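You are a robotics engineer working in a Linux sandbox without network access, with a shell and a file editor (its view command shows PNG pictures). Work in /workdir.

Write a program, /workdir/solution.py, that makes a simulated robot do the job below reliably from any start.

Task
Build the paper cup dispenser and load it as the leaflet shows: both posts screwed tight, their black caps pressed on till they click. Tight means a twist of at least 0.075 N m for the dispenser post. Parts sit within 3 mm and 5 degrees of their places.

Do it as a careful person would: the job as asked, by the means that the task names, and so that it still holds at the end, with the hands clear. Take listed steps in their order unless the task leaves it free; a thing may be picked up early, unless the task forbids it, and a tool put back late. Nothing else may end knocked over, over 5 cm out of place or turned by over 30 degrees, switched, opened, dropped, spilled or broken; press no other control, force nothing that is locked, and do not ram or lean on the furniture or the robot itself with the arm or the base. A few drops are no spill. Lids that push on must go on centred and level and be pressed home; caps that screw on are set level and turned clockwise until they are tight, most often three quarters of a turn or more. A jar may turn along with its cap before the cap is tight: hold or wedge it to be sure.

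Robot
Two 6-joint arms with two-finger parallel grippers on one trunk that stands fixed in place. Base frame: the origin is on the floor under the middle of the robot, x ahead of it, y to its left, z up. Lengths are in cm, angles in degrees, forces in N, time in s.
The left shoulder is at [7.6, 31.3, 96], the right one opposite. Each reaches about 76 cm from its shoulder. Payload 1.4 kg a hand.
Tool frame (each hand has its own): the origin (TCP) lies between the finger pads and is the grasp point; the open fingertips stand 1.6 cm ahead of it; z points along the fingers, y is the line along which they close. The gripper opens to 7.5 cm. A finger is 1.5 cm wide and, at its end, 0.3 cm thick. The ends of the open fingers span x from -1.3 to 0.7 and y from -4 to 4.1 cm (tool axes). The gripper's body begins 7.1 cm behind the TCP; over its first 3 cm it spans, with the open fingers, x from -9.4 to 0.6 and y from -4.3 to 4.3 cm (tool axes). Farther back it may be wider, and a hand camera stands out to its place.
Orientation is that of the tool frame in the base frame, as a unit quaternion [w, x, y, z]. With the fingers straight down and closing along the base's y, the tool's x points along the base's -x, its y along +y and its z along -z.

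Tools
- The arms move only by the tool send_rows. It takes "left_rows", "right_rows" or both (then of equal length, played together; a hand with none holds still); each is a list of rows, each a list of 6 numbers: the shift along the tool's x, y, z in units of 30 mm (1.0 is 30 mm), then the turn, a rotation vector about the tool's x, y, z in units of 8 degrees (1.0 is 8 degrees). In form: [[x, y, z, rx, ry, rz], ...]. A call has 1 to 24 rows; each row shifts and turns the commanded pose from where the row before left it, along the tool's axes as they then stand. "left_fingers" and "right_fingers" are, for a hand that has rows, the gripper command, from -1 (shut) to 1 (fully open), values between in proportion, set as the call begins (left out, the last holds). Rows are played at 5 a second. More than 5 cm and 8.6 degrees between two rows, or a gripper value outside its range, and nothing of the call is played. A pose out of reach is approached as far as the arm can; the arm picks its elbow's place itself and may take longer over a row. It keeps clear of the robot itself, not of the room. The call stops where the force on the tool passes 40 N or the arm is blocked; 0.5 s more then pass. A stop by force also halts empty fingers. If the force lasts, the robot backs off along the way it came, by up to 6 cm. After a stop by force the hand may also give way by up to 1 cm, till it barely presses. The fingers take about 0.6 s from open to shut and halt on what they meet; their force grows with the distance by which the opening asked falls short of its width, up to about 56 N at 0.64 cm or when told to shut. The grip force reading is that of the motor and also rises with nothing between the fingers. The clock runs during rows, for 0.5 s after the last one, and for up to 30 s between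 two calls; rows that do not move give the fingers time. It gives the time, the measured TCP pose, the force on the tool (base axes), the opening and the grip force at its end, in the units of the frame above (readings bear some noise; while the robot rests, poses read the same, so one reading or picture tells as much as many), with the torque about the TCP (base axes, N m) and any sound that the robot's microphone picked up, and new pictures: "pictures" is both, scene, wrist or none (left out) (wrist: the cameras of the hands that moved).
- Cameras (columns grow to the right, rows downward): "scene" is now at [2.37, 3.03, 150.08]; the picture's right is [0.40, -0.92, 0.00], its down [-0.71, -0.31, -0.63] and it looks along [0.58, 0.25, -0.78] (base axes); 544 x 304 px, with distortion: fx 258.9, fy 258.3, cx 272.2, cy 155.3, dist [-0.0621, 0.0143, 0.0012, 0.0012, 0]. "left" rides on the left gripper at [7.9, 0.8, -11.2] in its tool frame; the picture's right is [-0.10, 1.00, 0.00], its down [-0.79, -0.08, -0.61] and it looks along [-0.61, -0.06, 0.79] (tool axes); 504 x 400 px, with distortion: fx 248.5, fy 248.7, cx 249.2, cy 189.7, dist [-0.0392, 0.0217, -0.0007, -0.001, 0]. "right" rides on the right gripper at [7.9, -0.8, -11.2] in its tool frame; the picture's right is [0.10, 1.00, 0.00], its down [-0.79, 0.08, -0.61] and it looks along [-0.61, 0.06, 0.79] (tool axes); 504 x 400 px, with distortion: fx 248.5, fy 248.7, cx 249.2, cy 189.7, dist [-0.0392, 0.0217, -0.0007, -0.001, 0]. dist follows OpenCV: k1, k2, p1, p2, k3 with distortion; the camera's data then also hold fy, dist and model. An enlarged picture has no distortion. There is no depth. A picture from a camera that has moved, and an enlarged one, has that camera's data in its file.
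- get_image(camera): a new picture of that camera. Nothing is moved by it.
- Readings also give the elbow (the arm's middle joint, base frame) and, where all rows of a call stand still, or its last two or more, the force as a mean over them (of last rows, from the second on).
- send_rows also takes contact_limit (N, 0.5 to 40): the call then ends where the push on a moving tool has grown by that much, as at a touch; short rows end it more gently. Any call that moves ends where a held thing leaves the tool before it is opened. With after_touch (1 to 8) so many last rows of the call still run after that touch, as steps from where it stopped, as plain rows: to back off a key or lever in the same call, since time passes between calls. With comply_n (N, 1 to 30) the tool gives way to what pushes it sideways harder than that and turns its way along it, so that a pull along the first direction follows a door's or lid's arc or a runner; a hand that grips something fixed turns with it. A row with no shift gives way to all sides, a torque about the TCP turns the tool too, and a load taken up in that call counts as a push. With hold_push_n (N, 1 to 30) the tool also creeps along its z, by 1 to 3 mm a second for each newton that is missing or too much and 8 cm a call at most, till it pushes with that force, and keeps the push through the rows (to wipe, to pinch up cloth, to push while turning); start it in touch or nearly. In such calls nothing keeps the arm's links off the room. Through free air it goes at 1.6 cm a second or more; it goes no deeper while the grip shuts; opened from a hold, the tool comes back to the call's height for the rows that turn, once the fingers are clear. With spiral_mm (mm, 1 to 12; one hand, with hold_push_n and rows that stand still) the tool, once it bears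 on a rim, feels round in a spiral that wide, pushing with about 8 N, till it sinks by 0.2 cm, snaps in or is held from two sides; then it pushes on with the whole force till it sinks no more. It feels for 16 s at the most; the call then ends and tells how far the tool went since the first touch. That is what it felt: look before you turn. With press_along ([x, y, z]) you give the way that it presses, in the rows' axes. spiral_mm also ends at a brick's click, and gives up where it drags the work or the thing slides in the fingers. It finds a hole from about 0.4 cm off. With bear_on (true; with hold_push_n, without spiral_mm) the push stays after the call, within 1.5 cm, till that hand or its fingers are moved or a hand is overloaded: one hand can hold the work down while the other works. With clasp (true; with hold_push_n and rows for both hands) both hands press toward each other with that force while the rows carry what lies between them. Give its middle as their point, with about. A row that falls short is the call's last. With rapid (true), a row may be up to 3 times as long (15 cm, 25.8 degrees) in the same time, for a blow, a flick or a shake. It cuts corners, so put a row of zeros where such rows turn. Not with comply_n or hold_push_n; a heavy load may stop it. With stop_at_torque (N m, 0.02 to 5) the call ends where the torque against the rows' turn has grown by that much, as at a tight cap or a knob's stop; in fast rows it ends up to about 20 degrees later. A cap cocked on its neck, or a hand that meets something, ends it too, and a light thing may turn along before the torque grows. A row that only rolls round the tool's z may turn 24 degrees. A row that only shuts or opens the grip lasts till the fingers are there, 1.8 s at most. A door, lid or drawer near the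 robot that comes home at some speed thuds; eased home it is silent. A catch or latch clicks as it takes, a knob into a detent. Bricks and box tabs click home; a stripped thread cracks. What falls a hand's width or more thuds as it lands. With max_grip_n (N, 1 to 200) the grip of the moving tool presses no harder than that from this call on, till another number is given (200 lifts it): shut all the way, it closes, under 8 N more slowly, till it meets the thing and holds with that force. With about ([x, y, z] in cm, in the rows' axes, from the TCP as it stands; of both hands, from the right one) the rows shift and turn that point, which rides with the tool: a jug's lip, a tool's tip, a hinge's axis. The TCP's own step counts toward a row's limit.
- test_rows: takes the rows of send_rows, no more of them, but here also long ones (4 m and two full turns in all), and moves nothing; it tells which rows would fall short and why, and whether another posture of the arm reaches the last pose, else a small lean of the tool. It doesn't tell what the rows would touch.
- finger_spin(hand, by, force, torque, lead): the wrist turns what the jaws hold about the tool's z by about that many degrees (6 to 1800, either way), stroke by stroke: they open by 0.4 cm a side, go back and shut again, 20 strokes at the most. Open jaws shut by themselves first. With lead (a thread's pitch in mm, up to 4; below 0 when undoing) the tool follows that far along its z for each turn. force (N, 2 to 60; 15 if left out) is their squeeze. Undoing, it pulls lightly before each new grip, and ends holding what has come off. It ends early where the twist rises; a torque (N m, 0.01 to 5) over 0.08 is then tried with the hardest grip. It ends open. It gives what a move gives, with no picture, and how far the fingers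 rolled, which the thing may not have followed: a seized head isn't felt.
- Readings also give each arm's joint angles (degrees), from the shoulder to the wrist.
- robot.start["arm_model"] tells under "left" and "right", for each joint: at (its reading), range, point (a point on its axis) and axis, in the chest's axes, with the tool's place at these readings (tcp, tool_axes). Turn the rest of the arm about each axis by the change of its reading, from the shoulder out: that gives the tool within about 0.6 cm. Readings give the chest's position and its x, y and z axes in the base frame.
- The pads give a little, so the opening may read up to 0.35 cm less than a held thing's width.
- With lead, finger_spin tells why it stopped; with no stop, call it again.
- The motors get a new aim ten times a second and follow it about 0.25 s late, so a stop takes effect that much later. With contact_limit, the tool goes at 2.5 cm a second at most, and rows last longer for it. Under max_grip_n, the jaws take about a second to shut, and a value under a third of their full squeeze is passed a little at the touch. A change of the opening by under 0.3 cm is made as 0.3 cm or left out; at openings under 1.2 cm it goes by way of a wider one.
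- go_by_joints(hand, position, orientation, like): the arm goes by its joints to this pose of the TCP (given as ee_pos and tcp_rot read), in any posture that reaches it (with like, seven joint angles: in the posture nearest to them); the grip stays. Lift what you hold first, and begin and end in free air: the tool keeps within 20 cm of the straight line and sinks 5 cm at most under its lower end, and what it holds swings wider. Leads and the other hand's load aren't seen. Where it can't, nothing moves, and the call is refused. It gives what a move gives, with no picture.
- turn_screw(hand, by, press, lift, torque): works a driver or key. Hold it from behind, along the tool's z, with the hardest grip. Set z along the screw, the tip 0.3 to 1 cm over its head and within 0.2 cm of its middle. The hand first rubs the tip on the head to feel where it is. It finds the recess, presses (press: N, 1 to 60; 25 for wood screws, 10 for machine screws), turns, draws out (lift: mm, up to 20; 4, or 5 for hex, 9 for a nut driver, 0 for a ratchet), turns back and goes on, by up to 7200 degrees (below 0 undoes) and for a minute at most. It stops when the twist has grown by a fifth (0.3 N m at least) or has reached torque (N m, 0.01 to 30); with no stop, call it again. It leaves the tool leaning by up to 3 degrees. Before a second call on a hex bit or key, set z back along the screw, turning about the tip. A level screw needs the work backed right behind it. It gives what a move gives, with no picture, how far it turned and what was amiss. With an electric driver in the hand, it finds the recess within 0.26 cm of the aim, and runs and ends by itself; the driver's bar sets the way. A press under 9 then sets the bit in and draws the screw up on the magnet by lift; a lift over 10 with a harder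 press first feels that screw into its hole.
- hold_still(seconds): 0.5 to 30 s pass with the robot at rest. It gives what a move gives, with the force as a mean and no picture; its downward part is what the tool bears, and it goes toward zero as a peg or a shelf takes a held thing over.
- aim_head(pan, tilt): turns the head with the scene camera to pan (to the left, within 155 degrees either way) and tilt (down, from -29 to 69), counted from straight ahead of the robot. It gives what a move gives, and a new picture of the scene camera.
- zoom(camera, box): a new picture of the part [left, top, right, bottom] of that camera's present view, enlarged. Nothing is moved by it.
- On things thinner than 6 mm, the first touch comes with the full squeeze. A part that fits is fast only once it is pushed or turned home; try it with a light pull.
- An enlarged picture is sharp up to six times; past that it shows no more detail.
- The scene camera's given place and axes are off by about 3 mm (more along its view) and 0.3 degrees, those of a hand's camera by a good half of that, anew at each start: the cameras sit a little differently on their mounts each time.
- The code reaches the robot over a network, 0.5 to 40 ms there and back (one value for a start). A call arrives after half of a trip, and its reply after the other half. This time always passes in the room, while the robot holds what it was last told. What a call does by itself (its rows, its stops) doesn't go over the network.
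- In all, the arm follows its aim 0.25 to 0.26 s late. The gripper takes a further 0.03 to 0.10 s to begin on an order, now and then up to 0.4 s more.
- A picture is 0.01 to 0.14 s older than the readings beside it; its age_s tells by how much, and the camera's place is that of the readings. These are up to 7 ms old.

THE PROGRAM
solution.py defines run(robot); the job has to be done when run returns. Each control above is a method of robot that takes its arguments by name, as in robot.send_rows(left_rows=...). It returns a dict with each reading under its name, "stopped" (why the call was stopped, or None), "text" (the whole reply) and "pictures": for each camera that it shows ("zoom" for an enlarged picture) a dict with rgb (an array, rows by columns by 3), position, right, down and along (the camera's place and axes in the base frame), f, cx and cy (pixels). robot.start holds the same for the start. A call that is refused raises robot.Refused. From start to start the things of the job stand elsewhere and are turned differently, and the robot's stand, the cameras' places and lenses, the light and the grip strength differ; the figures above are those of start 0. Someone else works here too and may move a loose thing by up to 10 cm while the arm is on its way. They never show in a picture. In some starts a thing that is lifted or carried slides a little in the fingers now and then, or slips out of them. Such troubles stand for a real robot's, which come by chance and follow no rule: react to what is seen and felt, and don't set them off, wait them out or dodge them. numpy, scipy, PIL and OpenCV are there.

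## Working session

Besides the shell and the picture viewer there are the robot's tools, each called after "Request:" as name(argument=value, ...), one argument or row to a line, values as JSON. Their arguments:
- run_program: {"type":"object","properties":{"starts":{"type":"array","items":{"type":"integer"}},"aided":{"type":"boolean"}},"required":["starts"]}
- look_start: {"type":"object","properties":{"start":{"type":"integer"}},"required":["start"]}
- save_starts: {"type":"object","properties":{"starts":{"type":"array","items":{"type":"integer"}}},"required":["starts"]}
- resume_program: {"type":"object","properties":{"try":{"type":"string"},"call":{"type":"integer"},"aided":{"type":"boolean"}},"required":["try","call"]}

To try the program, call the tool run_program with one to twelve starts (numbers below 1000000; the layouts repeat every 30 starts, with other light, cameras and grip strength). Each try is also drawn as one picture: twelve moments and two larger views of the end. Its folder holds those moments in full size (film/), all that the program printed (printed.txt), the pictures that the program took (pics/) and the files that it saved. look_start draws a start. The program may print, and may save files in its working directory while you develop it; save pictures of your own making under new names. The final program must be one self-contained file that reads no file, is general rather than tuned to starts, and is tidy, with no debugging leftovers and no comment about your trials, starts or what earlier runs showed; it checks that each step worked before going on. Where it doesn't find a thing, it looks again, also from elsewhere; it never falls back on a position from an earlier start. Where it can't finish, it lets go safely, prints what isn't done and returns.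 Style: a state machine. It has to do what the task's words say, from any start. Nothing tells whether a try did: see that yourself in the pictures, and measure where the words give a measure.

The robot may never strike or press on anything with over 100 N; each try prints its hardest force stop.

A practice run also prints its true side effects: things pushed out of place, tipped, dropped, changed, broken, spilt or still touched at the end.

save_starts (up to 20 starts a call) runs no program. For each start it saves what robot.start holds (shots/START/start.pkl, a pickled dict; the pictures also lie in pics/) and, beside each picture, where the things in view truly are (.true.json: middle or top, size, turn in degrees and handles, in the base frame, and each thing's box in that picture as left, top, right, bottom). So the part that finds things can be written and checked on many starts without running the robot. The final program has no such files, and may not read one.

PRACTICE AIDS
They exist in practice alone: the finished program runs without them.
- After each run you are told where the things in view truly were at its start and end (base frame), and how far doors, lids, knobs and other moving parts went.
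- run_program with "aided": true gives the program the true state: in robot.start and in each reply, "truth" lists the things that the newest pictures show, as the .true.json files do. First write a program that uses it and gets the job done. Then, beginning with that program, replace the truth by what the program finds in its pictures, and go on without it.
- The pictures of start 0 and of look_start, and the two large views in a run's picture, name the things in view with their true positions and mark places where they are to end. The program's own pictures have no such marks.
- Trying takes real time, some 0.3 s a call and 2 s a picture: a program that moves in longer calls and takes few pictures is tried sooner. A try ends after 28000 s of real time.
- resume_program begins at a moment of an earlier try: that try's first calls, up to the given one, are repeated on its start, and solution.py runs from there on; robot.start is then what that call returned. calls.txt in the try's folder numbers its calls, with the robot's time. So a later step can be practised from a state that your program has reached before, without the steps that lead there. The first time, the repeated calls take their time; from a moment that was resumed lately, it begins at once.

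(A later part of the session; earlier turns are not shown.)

View /workdir/m.png

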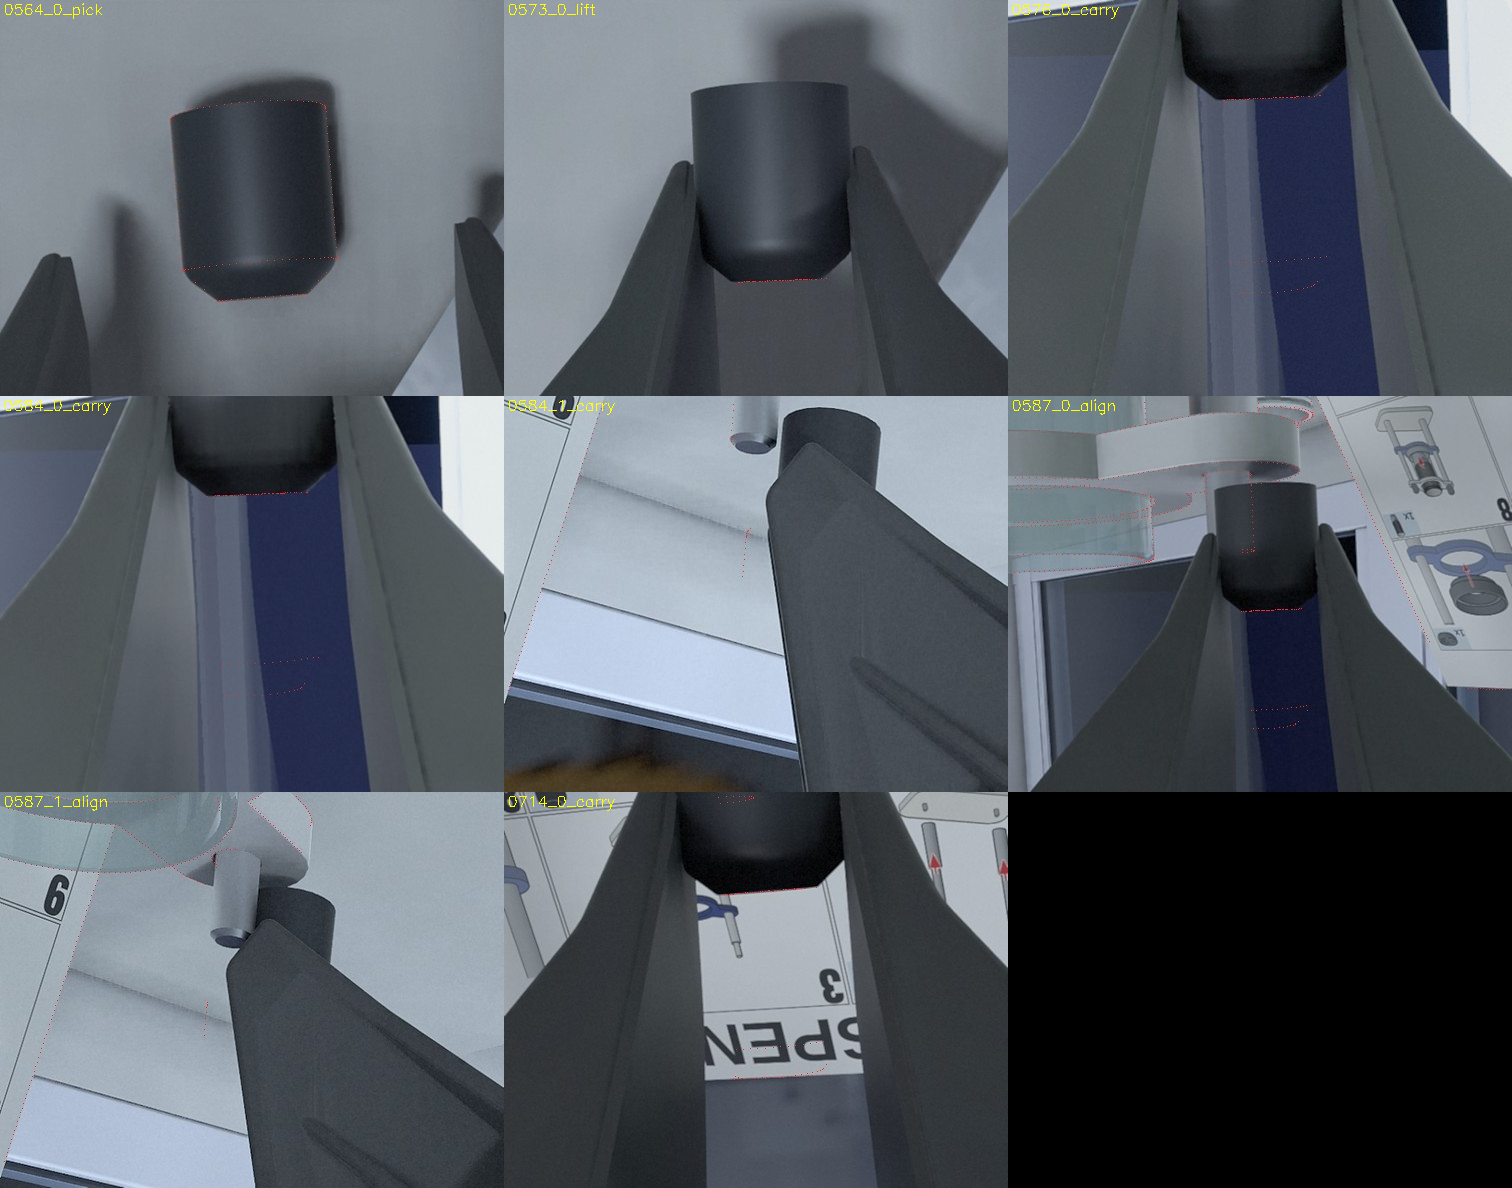

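```bash
cd /workdir; ls; wc -l src/*; cat src/40_kinematics.py src/50_planner.py
```

```text
dev
m.png
m0.png
m1.png
m2.png
o1.txt
o2.txt
pics
refs0.pkl
refs1.pkl
runs
shots
solution.py
src
start0
t.py
t2.py
t3.py
t4.py
t5.py
t6.py
t7.py
t8.py
t9.py
    15 src/00_head.py
   104 src/10_geometry.py
   227 src/20_shapes.py
   159 src/25_parts.py
   239 src/30_fit.py
   233 src/35_scan.py
   122 src/40_kinematics.py
   350 src/45_arm.py
   279 src/50_planner.py
   191 src/60_bench.py
   539 src/70_job.py
  2458 total
# ---------------------------------------------------------------- arm kinematics
# Joints, alike for both arms: swivel, shoulder, elbow, wrist pitch, wrist yaw, roll.
# All functions take single values or stacks of them.

ARM_BASE = {'left': vec(6, 30, 96), 'right': vec(6, -30, 96)}
SHOULDER_OUT, UPPER_ARM, FOREARM, WRIST_LINK, WRIST_TO_TCP = 2.0, 26.4, vec(24.5, 0, 6), 7.4, vec(-4.4, 0, -16.63)
PLAY = 0.2
JOINT_LOW, JOINT_HIGH = vec(-100, -45, 28, -88, -88, -118), vec(100, 118, 162, 88, 88, 118)


def about(axis, angle):
    c, s = np.cos(np.radians(angle)), np.sin(np.radians(angle))
    i, j = (axis + 1) % 3, (axis + 2) % 3
    out = np.zeros(np.shape(angle) + (3, 3))
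    out[..., axis, axis], out[..., i, i], out[..., j, j], out[..., i, j], out[..., j, i] = 1, c, c, -s, s
    return out


def linkage(side, q):
    """The tool's pose, and a point and the direction of each joint's axis."""
    swivel = about(2, q[..., 0])
    pitch = swivel @ about(1, q[..., 1] + q[..., 2] + q[..., 3] - 180)
    rolled = pitch @ about(0, q[..., 4]) @ about(2, q[..., 5])
    shoulder = ARM_BASE[side] + SHOULDER_OUT * swivel[..., 0]
    elbow = shoulder + UPPER_ARM * (swivel @ about(1, q[..., 1]))[..., 2]
    wrist = elbow + swivel @ about(1, q[..., 1] + q[..., 2] - 90) @ FOREARM
    cross = wrist - WRIST_LINK * pitch[..., 2]
    tool = np.zeros(q.shape[:-1] + (4, 4))
    tool[..., :3, :3], tool[..., :3, 3], tool[..., 3, 3] = rolled @ FINGERS_DOWN, cross + rolled @ WRIST_TO_TCP, 1
    points = np.stack([0 * cross + ARM_BASE[side], shoulder, elbow, wrist, cross, cross], -2)
    axes = np.stack([swivel[..., 2]] + 3 * [swivel[..., 1]] + [pitch[..., 0], rolled[..., 2]], -2)
    return tool, points, axes


def forward(side, q):
    return linkage(side, q)[0]


def joints_for(side, tool):
    """Joint angles for a tool pose. Out of reach, the elbow's angle is far under its limit."""
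    rolled = tool[..., :3, :3] @ FINGERS_DOWN
    cross = tool[..., :3, 3] - rolled @ WRIST_TO_TCP - ARM_BASE[side]
    swivel = np.degrees(np.arctan2(cross[..., 1], cross[..., 0]))
    local = about(2, -swivel) @ rolled
    yaw = -np.degrees(np.arcsin(np.clip(local[..., 1, 2], -1, 1)))
    pitch = np.arctan2(local[..., 0, 2], local[..., 2, 2])
    roll = np.degrees(np.arctan2(local[..., 1, 0], local[..., 1, 1]))
    out = np.hypot(cross[..., 0], cross[..., 1]) - SHOULDER_OUT + WRIST_LINK * np.sin(pitch)
    up = cross[..., 2] + WRIST_LINK * np.cos(pitch)
    length = norm(FOREARM)
    cosine = (out ** 2 + up ** 2 - UPPER_ARM ** 2 - length ** 2) / (2 * UPPER_ARM * length)
    bend = np.arccos(np.clip(cosine, -1, 1))
    shoulder = np.degrees(np.arctan2(out, up) - np.arctan2(length * np.sin(bend), UPPER_ARM + length * np.cos(bend)))
    elbow = np.degrees(bend + math.atan2(FOREARM[2], FOREARM[0]))
    wrist = np.degrees(pitch) + 180 - shoulder - elbow
    return np.stack([swivel, shoulder, elbow - 100 * np.maximum(cosine - 1, 0), wrist, yaw, roll], -1)


def joint_room(q):
    """Degrees from the nearest joint limit."""
    return np.minimum(q - JOINT_LOW, JOINT_HIGH - q).min(-1)


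def screws(tool, points, axes):
    """Steps of the tool, in its own axes, for a degree of turn about each of some lines."""
    return np.c_[np.radians(np.cross(axes, tool[:3, 3] - points)) @ tool[:3, :3], axes @ tool[:3, :3]].T


PALM = [box((-9.4, 0.7), (-4.3, 4.3), (-10.1, -6.5)), box((-7.6, -1.2), (-3.2, 3.2), (-20, -10))]


class Hand(Body):
    """A hand, which truly is some way from where the motors say.

    Its terms in the filter are joint offsets, sag under gravity, shifts of base and tool, the joints'
    play, and a remainder that holds only near the present posture.
    """
    LOCAL = vec(0.09, 0.09, 0.09, 0.2, 0.2, 0.2)
    SPREAD = np.r_[0.5, 1.0, 1.0, 2.0, 2.0, 1.2, 0.15, 0.15, 1.2, 1.2, 0.3, 0.3, 0.3, 0.5, 0.5, 0.5,
                   0.1, 0.1, 0.1, 0.3, 0.3, 0.3, 0.08, 0.05, 0.05, 0.05, 0.08, 0.08, LOCAL]

    def __init__(self, side, belief):
        super().__init__(side + ' hand', pose(), PALM)
        self.side, self.belief, self.terms = side, belief, np.zeros(len(self.SPREAD))
        self.q, self.play = None, np.zeros(6)
        self.terms[22] = -0.17
        belief.reset(self, self.SPREAD)

    def basis(self, q=None, play=None):
        tool, points, axes = linkage(self.side, self.q if q is None else q)
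        joints = screws(tool, points, axes)
        masses = np.vstack([points[2], points[3], apply(tool, (-4.4, 0, -12))])
        load = [np.cross(axes[j], (masses[first:] - points[j]).sum(0))[2] * 0.09
                for j, first in ((1, 0), (2, 1), (3, 2), (4, 2))]
        shifts = np.vstack([tool[:3, :3].T, np.zeros((3, 3))])
        tilts = screws(tool, np.tile(points[0], (3, 1)), np.eye(3))
        play = self.play if play is None else play
        return np.hstack([joints, joints[:, 1:5] * load, shifts, tilts, np.eye(6), joints * play, np.eye(6)])

    def correct(self, change):
        self.terms = self.terms + change
        self.local = forward(self.side, self.q) @ twist(self.basis() @ self.terms)

    def follow(self, q):
        """Takes in new joint readings. The local remainder fades as the joints move."""
        if self.q is not None and np.abs(q - self.q).max() > 0.12:
            self.play = np.clip(self.play + (q - self.q) / PLAY, -1, 1)
            kept = math.exp(-norm(q - self.q) / 40)
            factors = np.r_[np.ones(len(self.terms) - 6), np.full(6, kept)]
            self.terms = self.terms * factors
            self.belief.scale(self, factors)
            self.belief.loosen(self, (factors < 1) * self.SPREAD * math.sqrt(max(1 - kept ** 2, 0.06)))
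        self.q = q
        self.correct(0)

    def joints(self, target):
        """The joint readings at which the hand truly has this pose."""
        q, play = joints_for(self.side, target), self.play
        for _ in range(2):
            q = joints_for(self.side, target @ inverse(twist(self.basis(q, play) @ self.terms)))
            play = np.clip(self.play + (q - self.q) / PLAY, -1, 1)
        return q
# ---------------------------------------------------------------- planning

Transfer = collections.namedtuple('Transfer', 'cost part arm grasp pick place direct', defaults=(True,))
APPROACH = 4.5  # the straight way of the fingers to a part and from it
LEEWAY = 0.3  # how much of a plan's margins may be used up by the way in which a part comes to sit in the fingers
BENT = 46  # the least angle of the elbow at which the arm moves steadily
DETOUR = 1.5  # the cost of setting a part down on the way
TRUNK = [Body('trunk', pose(), [box((0, 17), (-20, 20), (0, 97))])]  # with the margin that the robot keeps from it
TRUNK += [Body('shoulder', pose(base), [Lathe([(0, -20), (11, -20), (11, 2), (0, 2)])]) for base in ARM_BASE.values()]


def backed(tool, distance=APPROACH):
    return tool @ pose((0, 0, -distance))


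def upright_path(tool, heights):
    """Poses straight above some tool poses, stacked along a new first axis."""
    out = np.repeat(tool[None], len(heights), 0)
    out[..., 2, 3] += np.reshape(heights, (-1,) + (1,) * (tool.ndim - 2))
    return out


def posture_cost(q):
    """Grows toward the joints' limits and a stretched elbow, and a little with a twisted wrist."""
    limits = (np.maximum(14 - joint_room(q), 0) / 9) ** 2 + (np.maximum(50 - q[..., 2], 0) / 18) ** 2
    return limits + (q[..., 4] / 70) ** 2 + (q[..., 5] / 130) ** 2


def crowding_cost(room):
    return np.where(room < 0.1, np.inf, 1.5 * np.maximum(1 - room / 0.8, 0) ** 2)


class Planner:
    """Finds grasps and ways that keep the arms clear of everything known."""

    def __init__(self, arms, bench):
        self.arms, self.bench, self.imagined = arms, bench, []
        self.random, self.unrest = np.random.default_rng(0), 0.0
        self.regrets = []  # the arms and postures of picks that have failed

    def whim(self, count=None):
        """Random costs, which grow with the unrest, so that a plan that has failed isn't made over and over."""
        return self.unrest * self.random.uniform(0, 1, count)

    @contextlib.contextmanager
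    def imagining(self, bodies):
        """Plans as if some more bodies were there."""
        self.imagined = bodies
        try:
            yield
        finally:
            self.imagined = []

    def room(self, arm, q, opening, load=None, skip=()):
        """The least distance from the arm and the points of its load to anything else, at each of some postures."""
        if len(q) > 150:
            return np.concatenate([self.room(arm, q[k:k + 150], opening, load, skip) for k in range(0, len(q), 150)])
        balls = arm.balls(q, opening, load).reshape(-1, 4)
        points, radii = np.ascontiguousarray(balls[:, :3].T), balls[:, 3]
        least = np.minimum(points[2] - TABLE - radii, 3.0)
        bodies = [t for t in self.bench.things if t not in skip and t.parent is not arm.hand]
        for body in bodies + TRUNK + self.imagined + [other.space for other in self.arms.values() if other is not arm]:
            corners = body.corners()
            near = np.flatnonzero(points[2] - radii < corners[:, 2].max() + 3)
            for axis in (1, 0):
                span = corners[:, axis]
                near = near[np.abs(points[axis, near] - span.mean()) - radii[near] < np.ptp(span) / 2 + 3]
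            if len(near):
                least[near] = np.minimum(least[near], body.distance(balls[near, :3]) - radii[near])
        return least.reshape(len(q), -1).min(1)

    def path_cost(self, arm, paths, opening, skip=(), leeway=0.0):
        """The cost of each of some short paths, given as tool poses stacked by step and then by path."""
        q = joints_for(arm.side, paths)
        cost = np.where(joint_room(q).min(0) > 4 - 8 * leeway, posture_cost(q).max(0), np.inf)
        room = np.full(len(cost), 3.0)
        for step in q:
            alive = np.flatnonzero(np.isfinite(cost) & (room >= 0.1))
            if len(alive):
                room[alive] = np.minimum(room[alive], self.room(arm, step[alive], opening, skip=skip) + leeway)
        return cost + crowding_cost(room)

    def pick_costs(self, arm, tools, opening):
        """The cost of reaching in to each tool pose and of lifting the part from there."""
        cost = self.path_cost(arm, np.stack([backed(tools, back) for back in (0, 2, APPROACH)]), opening)
        lifted = joints_for(arm.side, upright_path(tools, [3])[0])
        for _, q in filter(lambda regret: regret[0] is arm, self.regrets):
            cost += 1.5 * (norm((lifted - q) * LEVER, axis=1) < 12)
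        return np.where(joint_room(lifted) > 4, cost, np.inf)

    def place_costs(self, arm, part, tools, grasp, drop, leeway=0.0):
        """The cost of lowering the part by drop to each tool pose, of letting go and of drawing back."""
        down = upright_path(tools, np.linspace(0, drop, 2 + int(drop / 3)))
        cost = self.path_cost(arm, down, grasp.width, [part], leeway)
        alive = np.isfinite(cost)
        if alive.any():
            away = np.stack([backed(tools[alive], back) for back in (0, 2, APPROACH)])
            cost[alive] = np.maximum(cost[alive], self.path_cost(arm, away, release_opening(grasp), [part], leeway))
        return cost

    def can_pick(self, part):
        starts = np.array([part.pose @ side @ turned for side in part.kind.sides for turned in part.kind.turns])
        return any(self.pick_costs(arm, starts @ grasp.tool, grasp.opening).min() < 3
                   for grasp in sorted(part.kind.grasps, key=lambda grasp: grasp.cost) for arm in self.arms.values())

    def transfer(self, part, target, drop):
        """The best way to take a part and lower it by drop to a pose, or None."""
        kind, options, best = part.kind, [], None
        starts = np.array([part.pose @ side @ turned for side in kind.sides for turned in kind.turns])
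        ends = target @ np.array(kind.turns)
        for arm, grasp in itertools.product(self.arms.values(), kind.grasps):
            floors = [reach_costs(arm, places @ grasp.tool, rise) for places, rise in ((starts, 3), (ends, drop))]
            grasp = grasp._replace(cost=grasp.cost + self.whim())
            options.append((grasp.cost + floors[0].min() + floors[1].min(), arm, grasp, floors))
        for floor, arm, grasp, (to_pick, to_place) in sorted(options, key=lambda option: option[0]):
            if floor >= (best.cost if best else np.inf):
                break
            picks, places = starts[np.isfinite(to_pick)], ends[np.isfinite(to_place)]
            pick_costs = self.pick_costs(arm, picks @ grasp.tool, grasp.opening)
            if floor - to_pick.min() + pick_costs.min() >= (best.cost if best else np.inf):
                continue
            place_costs = self.place_costs(arm, part, places @ grasp.tool, grasp, drop)
            cost = grasp.cost + pick_costs.min() + place_costs.min()
            if cost < (best.cost if best else np.inf):
                pick = inverse(part.pose) @ picks[pick_costs.argmin()]
                best = Transfer(cost, part, arm, grasp, pick, places[place_costs.argmin()])
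        return best

    def delivery(self, arm, width, target, drop):
        """The best way to lower the part that an arm holds by drop to a pose, or None."""
        part = arm.held
        grasp = Grasp(inverse(part.local), width, None, 0)
        places = target @ np.array(part.kind.turns)
        costs = self.place_costs(arm, part, places @ grasp.tool, grasp, drop, LEEWAY) + self.whim(len(places))
        best = costs.argmin()
        return Transfer(costs[best], part, arm, grasp, None, places[best]) if np.isfinite(costs[best]) else None

    def deposit(self, arm, width, place, drop):
        """The same for a place on the table. Where the fingers reach under the part, it ends as much higher."""
        plans = (self.delivery(arm, width, raised(place, rise), drop - rise) for rise in (0, 0.4, 0.8, 1.3))
        return next(filter(None, plans), None)

    def stopovers(self, part, tilt):
        """Poses at which a part can rest at some tilt, clear of all else, the handiest first."""
        kind, bench, rest = part.kind, self.bench, part.kind.rest(tilt)
        spots = area_grid((vec(bench.front + 5, -36), vec(62, 37)), 3)
        spots[:, 2] = floor_under(spots, bench.things)
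        others = [thing for thing in bench.besides(part)
                  if thing.kind is not BOARD and thing.parent in (None, bench.foot)]
        places = [pose(spot, turn_z(yaw)) @ rest for spot in spots for yaw in kind.yaws(rest, 0.7 * kind.size)]
        places.sort(key=lambda place: norm((place[:2, 3] - (40, 0)) * (1, 0.5)) + self.random.uniform(0, 20))
        for place in places:
            skin = apply(place, kind.skin)
            rim = np.vstack([skin + 1.2 * heading(angle) for angle in range(0, 360, 90)])
            level = np.ptp(floor_under(rim, bench.things)) == 0 and rim[:, 0].min() > bench.front + 1
            elsewhere = norm(place[:2, 3] - part.position[:2]) > 1
            if level and elsewhere and all(thing.distance(skin).min() > 3 for thing in others):
                yield place

    def relay(self, part, target, drop, first_leg, built_by_then):
        """The best first leg of a way to a pose by way of the table, or None."""
        options, start, parent = [], part.pose, part.parent
        for tilt in {0, 90} & set(part.kind.tilts):
            found = []
            for place in itertools.islice(self.stopovers(part, tilt), 20 if tilt == 0 and part.kind.round else 80):
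                first = first_leg(raised(place, 0.05), 2.5)
                if first:
                    part.put(place)
                    with self.imagining(built_by_then):
                        second = self.transfer(part, target, drop)
                    part.put(start, parent)
                    if second:
                        found.append(first._replace(cost=first.cost + second.cost + DETOUR + tilt / 90, direct=False))
                if len(found) == 4:
                    break
            options += found
        return cheapest(options)

    def strokes(self, arm, post, tool, length):
        """Tool poses 4 degrees apart, clockwise round a post; the indices of the given one and of a stroke's ends."""
        axis = pose(apply(tool, post.local[:3, 3]))
        tools = np.array([axis @ pose(rotation=turn_z(angle)) @ inverse(axis) @ tool for angle in range(160, -161, -4)])
        q, given = np.array([arm.hand.joints(tool) for tool in tools]), len(tools) // 2
        free = (joint_room(q) > 5) & (self.room(arm, joints_for(arm.side, tools), 2.8, skip=[post]) > 0.7)
        free &= q[:, 2] > min(BENT, q[given, 2] - 8)
        free[given] = True
        stretches = ndimage.label(free)[0]
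        within = np.flatnonzero(stretches == stretches[given])
        count = min(len(within), length // 4 + 1)
        first = within[np.convolve(posture_cost(q[within]), np.ones(count), 'valid').argmin()]
        return tools, given, first, first + count - 1

    def lookouts(self, arm, points, across=None):
        """Tool poses, best first, from which the arm's camera sees some points, if it can across a direction."""
        middle, tools, sights = points.mean(0), [], []
        gaze = unit(vec(-0.3, 0, 1))
        for bearing, tilt, distance in itertools.product(range(-120, 121, 12), (25, 40, 55), (22, 27, 33, 40)):
            axes = tool_pose((0, 0, 0), bearing, tilt)[:3, :3]
            tools.append(pose(middle - axes @ (gaze * distance + CAMERA_MOUNT[arm.side][:3, 3]), axes))
            parallel = 0 if across is None else (unit(across * (1, 1, 0)) @ heading(bearing)) ** 2
            sights.append(2.5 * parallel + distance / 15 + (55 - tilt) / 50)
        q = joints_for(arm.side, np.array(tools))
        costs = np.where(joint_room(q) > 6, sights + 0.4 * posture_cost(q) + self.whim(len(q)), np.inf)
        order = np.argsort(costs)[:min(np.isfinite(costs).sum(), 100)]
        order = order[self.room(arm, q[order], FULL_OPENING) > 2] if len(order) else order
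        screens = [b for other in self.arms.values() if other is not arm for b in [other.body] + other.fingers]
        for k in order:
            eye = apply(tools[k], CAMERA_MOUNT[arm.side][:3, 3])
            costs[k] += 3 * np.any([body.hides(points, eye, 0) for body in screens], 0).mean()
        return [tools[k] for k in sorted(order, key=costs.__getitem__)]

    def way_out(self, arm):
        """The end of the short, straight move that best frees an arm from a tight place, if it is in one."""
        ways = [0 * UP, UP, -arm.pose[:3, 2]] + [unit(UP + heading(angle)) for angle in range(0, 360, 60)]
        paths = np.array([[shifted(arm.pose, way * length) for length in (1, 2.5, 4)] for way in ways])
        q = joints_for(arm.side, paths)
        room = np.minimum(self.room(arm, q.reshape(-1, 6), arm.opening, arm.load), 1).reshape(len(ways), -1)
        return paths[np.argmax(room.sum(1) - 10 * (joint_room(q).min(1) < 0)), -1]

    def route(self, arm, goal, opening, load=None):
        """Postures that lead from the present one to the goal, each with the room that it has, or None."""
        ends = joints_for(arm.side, np.array([arm.pose, goal]))
        end_room, end_places = self.room(arm, ends, opening, load), forward(arm.side, ends)[:, :3, 3]
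        for margin in (1.8, 0.9, 0.4):
            def needed(q):
                away = cdist(forward(arm.side, q)[:, :3, 3], end_places)
                return np.minimum((end_room - 0.25 * np.abs(end_room) - 0.05 + 0.05 * margin * away).min(1), margin)

            nodes = via_postures(arm.side, ends, self.random)
            nodes = np.vstack([ends, nodes[self.room(arm, nodes, opening, load) > needed(nodes)]])
            lengths, edges = cdist(nodes * LEVER, nodes * LEVER) + 3, {}
            for _ in range(500):
                total, before = dijkstra(lengths, indices=0, return_predecessors=True)
                if not np.isfinite(total[1]):
                    break
                chain = [1]
                while chain[0]:
                    chain.insert(0, before[chain[0]])
                for a, b in zip(chain, chain[1:]):
                    if (a, b) not in edges:
                        q = np.linspace(nodes[a], nodes[b], int(lengths[a, b] / 1.2))[1:]
                        room = self.room(arm, q, opening, load)
                        if (room < needed(q)).any():
                            lengths[a, b] = lengths[b, a] = np.inf
                            break
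                        edges[a, b] = np.c_[q, room]
                else:
                    steps = np.vstack([edges[edge] for edge in zip(chain, chain[1:])])
                    return steps[:, :6], steps[:, 6]
        return None


def cheapest(plans):
    return min(filter(None, plans), key=lambda plan: plan.cost, default=None)


def release_opening(grasp):
    return min(grasp.width + 1.2, FULL_OPENING)


def reach_costs(arm, tools, rise):
    q = joints_for(arm.side, upright_path(tools, [0, rise]))
    return np.where(joint_room(q).min(0) > 4, posture_cost(q).max(0), np.inf)


def via_postures(side, ends, random):
    """Postures to pass through: ways out from both ends, and others high up between them."""
    tools = []
    for tool in forward(side, ends):
        inward = unit((ARM_BASE[side] - tool[:3, 3]) * (1, 1, 0))
        ways = [UP, -tool[:3, 2], unit(UP + inward)] + [turn_z(angle) @ inward for angle in (-50, -25, 0, 25, 50)]
        tools += [shifted(tool, way * length) for way in ways for length in (4, 8, 14, 21)]
    for share in np.linspace(0, 1, 40):
        q = ends[0] + share * (ends[1] - ends[0])
        out = random.uniform(26, 46) * heading(q[0] + random.normal(0, 8))
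        place = ARM_BASE[side] * (1, 1, 0) + out + UP * random.uniform(90, 114)
        tools.append(pose(place, forward(side, q)[:3, :3]))
    q = joints_for(side, np.array(tools))
    return q[joint_room(q) > 4]
```

```bash
cd /workdir; cat src/70_job.py
```

```text
# ---------------------------------------------------------------- the job

Step = collections.namedtuple('Step', 'kind side text')
STEPS = [Step(POST, 1, 'left post screwed tight'), Step(POST, -1, 'right post screwed tight'),
         Step(BLUE_PLATE, 0, 'blue plate put on'), Step(COLLAR, 0, 'collar put in'), Step(TUBE, 0, 'tube put in'),
         Step(WHITE_PLATE, 0, 'white plate put on'),
         Step(CAP, 1, 'left cap pressed on'), Step(CAP, -1, 'right cap pressed on'),
         Step(CUPS, 0, 'cups loaded'), Step(LID, 0, 'lid pressed home')]
TIGHT = 0.11  # N m
STROKE = 120
THREAD = 1440  # degrees from the start of a post's thread to its end
HOVER = 1.8  # height over the first rim at which a part is brought in
AWKWARD = 4.0  # the cost of a plan from which on one by way of the table is sought
TRIES = 4  # to get a part past a rim, before it is brought in anew
PATIENCE = 8  # setbacks in one step

# Poses of the left hand, as place, bearing and tilt; the right one mirrors them.
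LOOKOUTS = [((28, 45, 101), -33, 36), ((26, 36, 103), -10, 8), ((36, 50, 103), -65, 25), ((36, 30, 106), 5, 30)]
CALIBRATION = [((32, 30, 96), 0, 10), ((34, 20, 92), -60, 20), ((40, 32, 95), 10, 30)]


def mirrored(arm, place, bearing, tilt):
    sign = np.sign(ARM_BASE[arm.side][1])
    return tool_pose(np.multiply(place, (1, sign, 1)), bearing * sign, tilt)


class Job:
    """The state machine. Each state is a method that returns the next one."""

    def __init__(self, robot):
        self.link = Link(robot)
        self.bench = Bench(self.link)
        self.arms, self.belief, self.foot = self.link.arms, self.link.belief, self.bench.foot
        self.planner = Planner(self.arms, self.bench)
        self.fitted = []
        self.step, self.part, self.plan, self.rim, self.cameras = STEPS[0], None, None, None, None
        self.on_foot = False
        self.setbacks = self.misses = self.turned = self.yaw = 0
        self.setbacks_before_pick = 0

    # ------------------------------------------------------------ helpers

    @property
    def due(self):
        return STEPS[len(self.fitted)]

    @property
    def fitting(self):
        return self.step.kind.fitting

    @property
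    def arm(self):
        return self.plan.arm

    @property
    def helper(self):
        return next(arm for arm in self.arms.values() if arm is not self.arm)

    def look(self, *views, expected=()):
        """Takes pictures, each given as a camera and the points to enlarge, and corrects all poses by them."""
        return self.bench.correct(self.bench.pictures(*views), expected)

    def travel(self, arm, goal):
        route = self.planner.route(arm, goal, arm.opening, arm.load)
        if route is None:
            arm.line(self.planner.way_out(arm), step=1)
            raise Setback('no free way for the %s arm' % arm.side)
        ensure(arm.follow(*route))
        if arm.fell_short:
            raise Setback('the %s arm did not get there' % arm.side)

    def watch(self, arm, points, across=None):
        """Takes an arm to where its camera sees some points, and tells whether it could."""
        for lookout in self.planner.lookouts(arm, points, across)[:2]:
            route = self.planner.route(arm, lookout, arm.opening)
            if route:
                ensure(arm.follow(*route))
                return True
        return False

    def park(self, arm, lookout=LOOKOUTS[0]):
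        goal = mirrored(arm, *lookout)
        if gap(arm.pose, goal)[0] > 3:
            self.travel(arm, goal)
        if arm.held is None and arm.opening < FULL_OPENING - 0.3:
            arm.open(FULL_OPENING)

    def seat(self, height):
        """The pose in the foot's frame of the present part when it is over its place, at some height."""
        return pose((self.step.side * POST_SPAN, 0, height), turn_z(self.yaw))

    def over(self, height):
        """The pose of the hand at which the part in it is over its place, at some height."""
        return self.foot.pose @ self.seat(height) @ inverse(self.part.local)

    def offset(self):
        """Where the part is: sideways from its place, and up from the foot."""
        return apply(inverse(self.foot.pose), self.part.position) - self.seat(0)[:3, 3]

    def depth(self):
        """The least height down to which the hand can go with the part."""
        heights = np.arange(self.fitting.released, self.fitting.seat - 0.3, -0.2)
        q = joints_for(self.arm.side, np.array([self.over(height) for height in heights]))
        room = self.planner.room(self.arm, q, release_opening(self.plan.grasp), skip=[self.part])
        free = (joint_room(q) > 3) & (room > 0.3)
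        return heights[max(np.argmin(np.r_[free, False]) - 1, 0)]

    def holds(self):
        return max(self.plan.grasp.width - 0.6, 0.02) < self.arm.opening < self.plan.grasp.width + 0.4

    def check_hold(self):
        if not self.holds():
            raise Setback('the %s is not in the fingers' % self.part.name)

    def check_slide(self, *cameras):
        before = self.part.local
        if not self.bench.find_in_hand(self.arm, *cameras) or differ(before, self.part.local, 1.2, 8):
            raise Setback('the %s has slid in the fingers' % self.part.name)

    def adopt(self, plan):
        self.plan, self.part, self.yaw = plan, plan.part, azimuth((inverse(self.foot.pose) @ plan.place)[:3, 0])

    def goal(self):
        """The pose at which the hand may let go of the present part, and how far it has to come down to it."""
        place = self.foot.pose @ pose((self.step.side * POST_SPAN, 0, self.fitting.released))
        return place, self.fitting.rims[0].height + HOVER - self.fitting.released

    def built_by_then(self):
        """Stand-ins for the parts that are yet to be fitted before the present one."""
        steps = STEPS[len(self.fitted):STEPS.index(self.step)]
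        return [Body(kind.name, pose((side * POST_SPAN, 0, kind.fitting.seat)), kind.shape, self.foot)
                for kind, side, _ in steps]

    def spares(self):
        """The parts that would do for the present step: one that is on the foot already, else those on the table."""
        parts = [part for part in self.bench.of(self.step.kind) if part.located and part not in self.fitted]
        parts.sort(key=lambda part: -self.step.side * part.position[1])
        return [part for part in parts if part.parent is self.foot] or parts

    def relay(self, part, first_leg):
        return self.planner.relay(part, *self.goal(), first_leg, self.built_by_then())

    # ------------------------------------------------------------ states: finding and planning

    def start(self):
        for arm in self.arms.values():
            arm.line(mirrored(arm, *LOOKOUTS[0]), step=4.5)
        self.search()
        return self.calibrate

    def search(self):
        """Looks for what is missing, from one pair of lookouts after another."""
        for lookout in LOOKOUTS:
            if self.bench.missing:
                for arm in self.arms.values():
                    self.park(arm, lookout)
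                self.bench.survey()
        for arm in self.arms.values():
            self.park(arm)

    def calibrate(self):
        for arm in self.arms.values():
            for lookout in CALIBRATION:
                route = self.planner.route(arm, mirrored(arm, *lookout), arm.opening)
                if route and route[1].min() > 1.5:
                    ensure(arm.follow(*route))
                    self.look((arm.side,))
            self.park(arm)
        return self.review

    def take_stock(self):
        """Clears the view and makes sure that all things are where they are thought to be."""
        for arm in self.arms.values():
            self.park(arm)
        self.bench.check()
        if not all(part.located for part in self.bench.parts if part.kind is not LEAFLET):
            self.bench.survey()
        self.search()
        if not self.foot.located:
            raise Setback('the foot is not to be seen')

    def review(self):
        if len(self.fitted) == len(STEPS):
            return self.withdraw
        self.take_stock()
        return self.redirect if self.part and self.arm.held else self.look_ahead

    def withdraw(self):
        for arm in self.arms.values():
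            self.park(arm)
        return None

    def look_ahead(self):
        """Moves a part out from where the growing dispenser would keep the hands from it."""
        for self.step in STEPS[len(self.fitted) + 1:]:
            for part in self.spares():
                with self.planner.imagining(self.built_by_then()):
                    cut_off = norm(part.middle - self.foot.position) < 20 and not self.planner.can_pick(part)
                if cut_off and self.setbacks < 3:
                    self.bench.examine(part)
                    plan = part.located and self.relay(part, functools.partial(self.planner.transfer, part))
                    if plan:
                        self.adopt(plan)
                        return self.pick
        return self.choose

    def choose(self):
        """Finds the part for the step that is due and a way to take it to its place, if need be by way of the table."""
        self.step = self.due
        for part in self.spares():
            if part.parent is None:
                self.bench.examine(part)
        if not self.spares():
            raise Setback('the %s is not to be seen' % self.step.kind.name)
        plans = [self.planner.transfer(part, *self.goal()) for part in self.spares()]
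        plan = next((plan for plan in plans if plan and plan.cost < AWKWARD), None)
        if plan is None:
            relays = [self.relay(part, functools.partial(self.planner.transfer, part)) for part in self.spares()]
            plan = cheapest(plans + relays)
        if plan is None:
            raise Setback('no way to take the %s to its place' % self.step.kind.name)
        self.adopt(plan)
        return self.pick

    def redirect(self):
        """Plans anew for the part in hand, as it now sits in the fingers."""
        width = self.plan.grasp.width
        plan = self.planner.delivery(self.arm, width, *self.goal()) if self.step is self.due else None
        if plan is None or self.setbacks - self.setbacks_before_pick >= 3:
            plan = self.relay(self.part, functools.partial(self.planner.deposit, self.arm, width)) or plan
        if plan is None:
            raise Setback('no way to put the %s down' % self.part.name)
        self.adopt(plan)
        return self.carry if plan.direct else self.set_down

    # ------------------------------------------------------------ states: taking and carrying

    def pick(self):
        arm, part, grasp = self.arm, self.part, self.plan.grasp

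        def tool(back):
            return backed(part.pose @ self.plan.pick @ grasp.tool, back)

        self.planner.regrets.append((arm, joints_for(arm.side, raised(tool(0), 3))))
        arm.open(grasp.opening)
        self.travel(arm, tool(APPROACH))
        self.belief.loosen(part, (0.1, 0.1, 0.1, 0.5, 0.5, 0))
        self.look((arm.side,), (arm.side, part.corners()), expected=[part])
        ensure(arm.line(tool(1.8), step=1.5))
        self.look((arm.side, part.corners()), expected=[part])
        ensure(arm.line(tool(0), step=1))
        arm.settle(tool(0), slack=vec(0.08, 0.08, 0.12, 1.2, 1.2, 1.2), tries=5)
        if norm(arm.miss(tool(0))) > 0.7:
            raise Setback('the hand does not get to the %s' % part.name)
        arm.grip(part.kind.grip)
        self.check_hold()
        self.on_foot = part.parent is self.foot
        part.put(part.pose @ self.plan.pick, arm.hand)
        self.bench.place(part, part.pose, arm.hand, slip_spread(part))
        arm.held = part
        caught = self.on_foot and self.offset()[2] < self.fitting.caught and lean(part.pose) < 5
        if caught and part.kind in (POST, CAP, LID):
            self.adopt(self.plan._replace(place=part.pose))
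            return self.screw if part.kind is POST else self.press
        return self.lift

    def lift(self):
        """Lifts the part clear of what it stood on, and again if it has slid back down in the fingers."""
        clear = self.part.bottom + (self.fitting.rims[0].height + HOVER - self.offset()[2] if self.on_foot else 3)
        for _ in range(3):
            ensure(self.arm.line(raised(self.arm.pose, clear - self.part.bottom), step=1))
            self.check_hold()
            self.bench.find_in_hand(self.arm)
            if self.part.bottom > clear - 1.2:
                break
        self.planner.regrets.pop()
        self.turned, self.misses, self.setbacks_before_pick = 0, 0, self.setbacks
        return self.redirect if self.plan.direct else self.set_down

    def set_down(self):
        """Puts the part on the table, to take it another way."""
        arm, part, place = self.arm, self.part, self.plan.place
        self.travel(arm, raised(place, 2.5) @ inverse(part.local))
        self.check_hold()
        self.bench.find_in_hand(arm)
        self.look((arm.side,))
        ensure(arm.line(raised(place, 1) @ inverse(part.local), step=1))
        slack = vec(0.3, 0.3, 0.3, 1.5, 1.5, 5)
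        arm.settle(raised(place, 0.6) @ inverse(part.local), part.local[:3, 3], slack, tries=3)
        arm.feed(raised(place, -0.3) @ inverse(part.local), part.local[:3, 3], push=0.5)
        self.let_go()
        self.bench.place(part, part.pose, None, rest_spread(part))
        arm.line(backed(arm.pose), step=1.2)
        self.setbacks += 1
        return self.review if self.setbacks <= PATIENCE else self.give_up

    def carry(self):
        arm, part, helper = self.arm, self.part, self.helper
        self.rim = self.fitting.rims[0]
        self.travel(arm, self.over(self.rim.height + HOVER))
        self.check_hold()
        self.check_slide()
        self.look((arm.side,), ('scene', self.foot.corners((0, 20))), expected=[self.foot])
        self.cameras = [arm.side, 'scene']
        self.look_close()
        lowest = self.over(self.depth())
        spaces = [arm.space_at(tool) for tool in (blend(arm.pose, lowest, 0.5), lowest, backed(lowest))]
        with self.planner.imagining(spaces):
            if self.watch(helper, self.zone(), part.position - arm.camera.position):
                self.look((helper.side,))
                self.cameras = [arm.side, helper.side]
                self.check_slide(helper.side)
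        return self.align

    # ------------------------------------------------------------ states: fitting

    def zone(self):
        return self.part.corners((self.rim.level - 2.5, min(self.part.kind.height, self.rim.level + 3)))

    def look_close(self):
        """Sees how the part stands to the present rim."""
        self.check_hold()
        if self.look(*[(camera, self.zone()) for camera in self.cameras]).match(self.part)[0] < SEEN:
            self.check_slide(*self.cameras[1:])

    @property
    def tip(self):
        """The point of the part, in the tool's axes, that meets the present rim."""
        return apply(self.part.local, (0, 0, self.rim.level))

    @property
    def slack(self):
        """How closely the part has to be placed and turned."""
        return vec(self.rim.slack, self.rim.slack, 0.25, 0.9, 0.9, 5.4 if self.part.kind.round else 9 * self.rim.slack)

    def lower(self, height, slack=None, wiggles=(0.8, 1.3, 1.8)):
        """Lowers the part to a height, wiggling it where it is held up, and tells whether it got there."""
        for force in wiggles:
            there = self.arm.feed(self.over(height), self.tip, slack)
            if there or self.arm.fell_short:
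                return there
            self.arm.wiggle(self.tip, force, 0 if self.part.kind.round else 2 * force)
            self.check_hold()
        return self.arm.feed(self.over(height), self.tip, slack)

    def align(self):
        """Brings the part just over the present rim."""
        if self.rim is self.fitting.rims[0]:
            ensure(self.arm.line(self.over(self.rim.height + 1), step=1))
        else:
            self.lower(self.rim.height + 0.8, 2.5 * self.slack, wiggles=())
        for _ in range(3):
            self.bench.expect_slip(self.part, 0.3)
            self.look_close()
            before = self.offset()
            self.arm.settle(self.over(self.rim.height + 0.35), self.tip, self.slack, tries=6)
            if norm(self.offset() - before) < 0.11 + self.rim.slack:
                break
        return self.insert

    def insert(self):
        """Takes the part past the present rim."""
        part, rims = self.part, self.fitting.rims
        past = self.fitting.caught if self.rim is rims[-1] else self.rim.height - 0.5
        if self.lower(max(self.rim.height - 0.6, past - 0.1), self.slack):
            self.lower(past - 0.1)
        self.bench.expect_slip(part)
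        self.look_close()
        straight = lean(part.pose) < 6 and norm(self.offset()[:2]) < 0.25 + 4 * self.rim.slack
        if straight and self.offset()[2] < past + 0.1:
            self.misses = 0
            if self.rim is not rims[-1]:
                self.rim = rims[rims.index(self.rim) + 1]
                return self.align
            return self.screw if part.kind is POST else self.slide
        self.misses += 1
        if self.misses % TRIES == 0 or self.arm.fell_short:
            raise Setback('the %s does not go in' % part.name)
        ensure(self.arm.line(raised(self.arm.pose, self.rim.height + 1.2 - self.offset()[2]), step=1))
        self.bench.find_in_hand(self.arm)
        return self.align

    def slide(self):
        """Takes the part as far down to its seat as the hand can go."""
        depth = self.depth()
        self.lower(max(depth, self.fitting.seat + 0.4))
        self.lower(depth, wiggles=())
        return self.press if self.part.kind in (CAP, LID) else self.release

    def press(self):
        """Presses the lid home, or a cap until it clicks."""
        for force in (10, 15, 20, 24) if self.part.kind is CAP else (15,):
            if not self.clicked():
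                self.arm.press(self.tip, force)
        return self.release

    def clicked(self):
        return self.part.kind is CAP and ('snap' in self.link.sounds or 'click' in self.link.sounds)

    def screw(self):
        """Turns the post until the full twist has ended two strokes at the thread's end, or six in a row."""
        arm, post = self.arm, self.part
        self.park(self.helper)
        tools, at, first, last = self.planner.strokes(arm, post, self.over(1.5), STROKE)
        self.mount(1.5)

        def sweep(start, end, rise, **options):
            picks = np.linspace(start, end, 2 + abs(start - end) // 2).round().astype(int)[1:]
            return arm.run([arm.hand.joints(raised(tools[k], rise)) for k in picks], **options)

        stops_in_a_row = stops_at_end = 0
        for stroke in range(60):
            if stroke:
                sweep(at, first, 0.1, opening=2.8, wait=2)
                arm.settle(tools[first], slack=vec(0.25, 0.25, 0.6, 2, 2, 2), tries=2)
                at = first
            grip = post.kind.grip * max(1, self.turned / (THREAD + 240))  # harder where the fingers slip
            reply = sweep(at, last, -0.3, free=False, opening=0, wait=4, max_grip_n=grip, stop_at_torque=TIGHT)
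            self.check_hold()
            before, at = at, int(np.argmin([gap(tool, arm.pose)[1] for tool in tools]))
            self.turned += gap(tools[before], tools[at])[1]
            stopped = 'torque' in (reply['stopped'] or '')
            stops_in_a_row = (stops_in_a_row + 1) * stopped
            stops_at_end += stopped and self.turned > THREAD + 50
            if stops_at_end == 2 or stops_in_a_row == 6:
                return self.release
            if self.turned > THREAD + 1200:
                break
        self.turned = 0
        raise Setback('the post does not get tight')

    def mount(self, height):
        """Takes the part to be at its place on the foot, at some height."""
        spread = np.diag((0.04, 0.04, 0.04, 0.3, 0.3, 0 if self.part.kind.round else 0.4))
        self.bench.place(self.part, self.foot.pose @ self.seat(height), self.foot, spread)
        self.arm.held = None

    def let_go(self):
        self.arm.open(release_opening(self.plan.grasp))
        self.arm.held = None

    def release(self):
        self.let_go()
        self.mount(self.fitting.seat)
        self.arm.line(backed(self.arm.pose), step=1.2)
        return self.inspect

    def sits_right(self):
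        part = self.part
        self.belief.loosen(self.foot, (0.05, 0.05, 0, 0, 0, 0.4))
        if not self.bench.find_on_foot(part, self.seat(self.fitting.seat), CAMERAS):
            return False
        tilt = angle_between(part.pose[:3, 2], self.foot.pose[:3, 2])
        return self.offset()[2] < self.fitting.seat + 0.4 and norm(self.offset()[:2]) < 0.35 and tilt < 4

    def inspect(self):
        """Sees whether the part sits as it should. In doubt, it looks from elsewhere, and whether the foot has moved."""
        part, zone = self.part, self.part.corners()
        right = self.sits_right()
        for arm in (self.arm, self.helper):
            if not right and self.watch(arm, zone):
                right = self.sits_right()
        if not right and not part.located:
            self.mount(self.fitting.seat)
            self.take_stock()
            right = self.sits_right()
        if not right:
            raise Setback('the %s does not sit right' % part.name)
        if part.kind is CAP and not self.clicked():
            raise Setback('the cap has not clicked')
        self.mount(self.fitting.seat)
        self.fitted.append(part)
        self.part, self.link.sounds, self.planner.regrets = None, '', []
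        self.setbacks = self.misses = self.turned = self.planner.unrest = 0
        return self.review

    # ------------------------------------------------------------ states: setbacks

    def after(self, trouble):
        """The state that follows a setback."""
        print('Setback: %s.' % trouble)
        self.setbacks += 1
        self.planner.unrest += 0.4
        return self.recover if self.setbacks <= PATIENCE else self.give_up if self.setbacks <= PATIENCE + 2 else None

    def recover(self):
        """Gets the hands out of the way, with the part if it is still held."""
        if self.part:
            arm, part = self.arm, self.part
            at_place = norm(self.offset()[:2]) < 2 and self.offset()[2] < self.fitting.rims[0].height + HOVER + 1
            if arm.held and self.holds():
                if at_place:
                    self.park(self.helper)
                    arm.line(raised(arm.pose, self.fitting.rims[0].height + HOVER - self.offset()[2]), step=1)
                self.bench.find_in_hand(arm)
            else:
                dropped = arm.held is not None
                if dropped:
                    part.put(part.pose)
                    part.located, arm.held = False, None
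                if arm.opening < release_opening(self.plan.grasp) - 0.3:
                    self.let_go()
                if part.parent is not None and not part.located:
                    part.put(part.pose)
                if dropped and at_place:
                    self.park(arm)
                    if not self.bench.find_on_foot(part, self.seat(self.fitting.seat), CAMERAS):
                        part.put(part.pose)
        return self.review

    def give_up(self):
        """Puts down what is held and draws the hands back."""
        if self.part and self.arm.held and self.holds():
            planner, part = self.planner, self.part
            places = [place for tilt in part.kind.tilts
                      for place in itertools.islice(planner.stopovers(part, tilt), 100)]
            plans = (planner.deposit(self.arm, self.plan.grasp.width, place, 2.5) for place in places)
            plan = next(filter(None, plans), None)
            if plan:
                self.plan = plan
                self.set_down()
        return self.withdraw


def ensure(reply):
    if reply['stopped']:
        raise Setback('a move was ' + reply['stopped'].split(';')[0])


def run(robot):
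    job = Job(robot)
    state = job.start
    while state:
        try:
            state = state()
        except (Setback, robot.Refused, ValueError, IndexError) as trouble:
            state = job.after(trouble)
    undone = [step.text for step in STEPS[len(job.fitted):]]
    print('Not done: %s.' % ', '.join(undone) if undone else 'The dispenser is built and loaded.')
```

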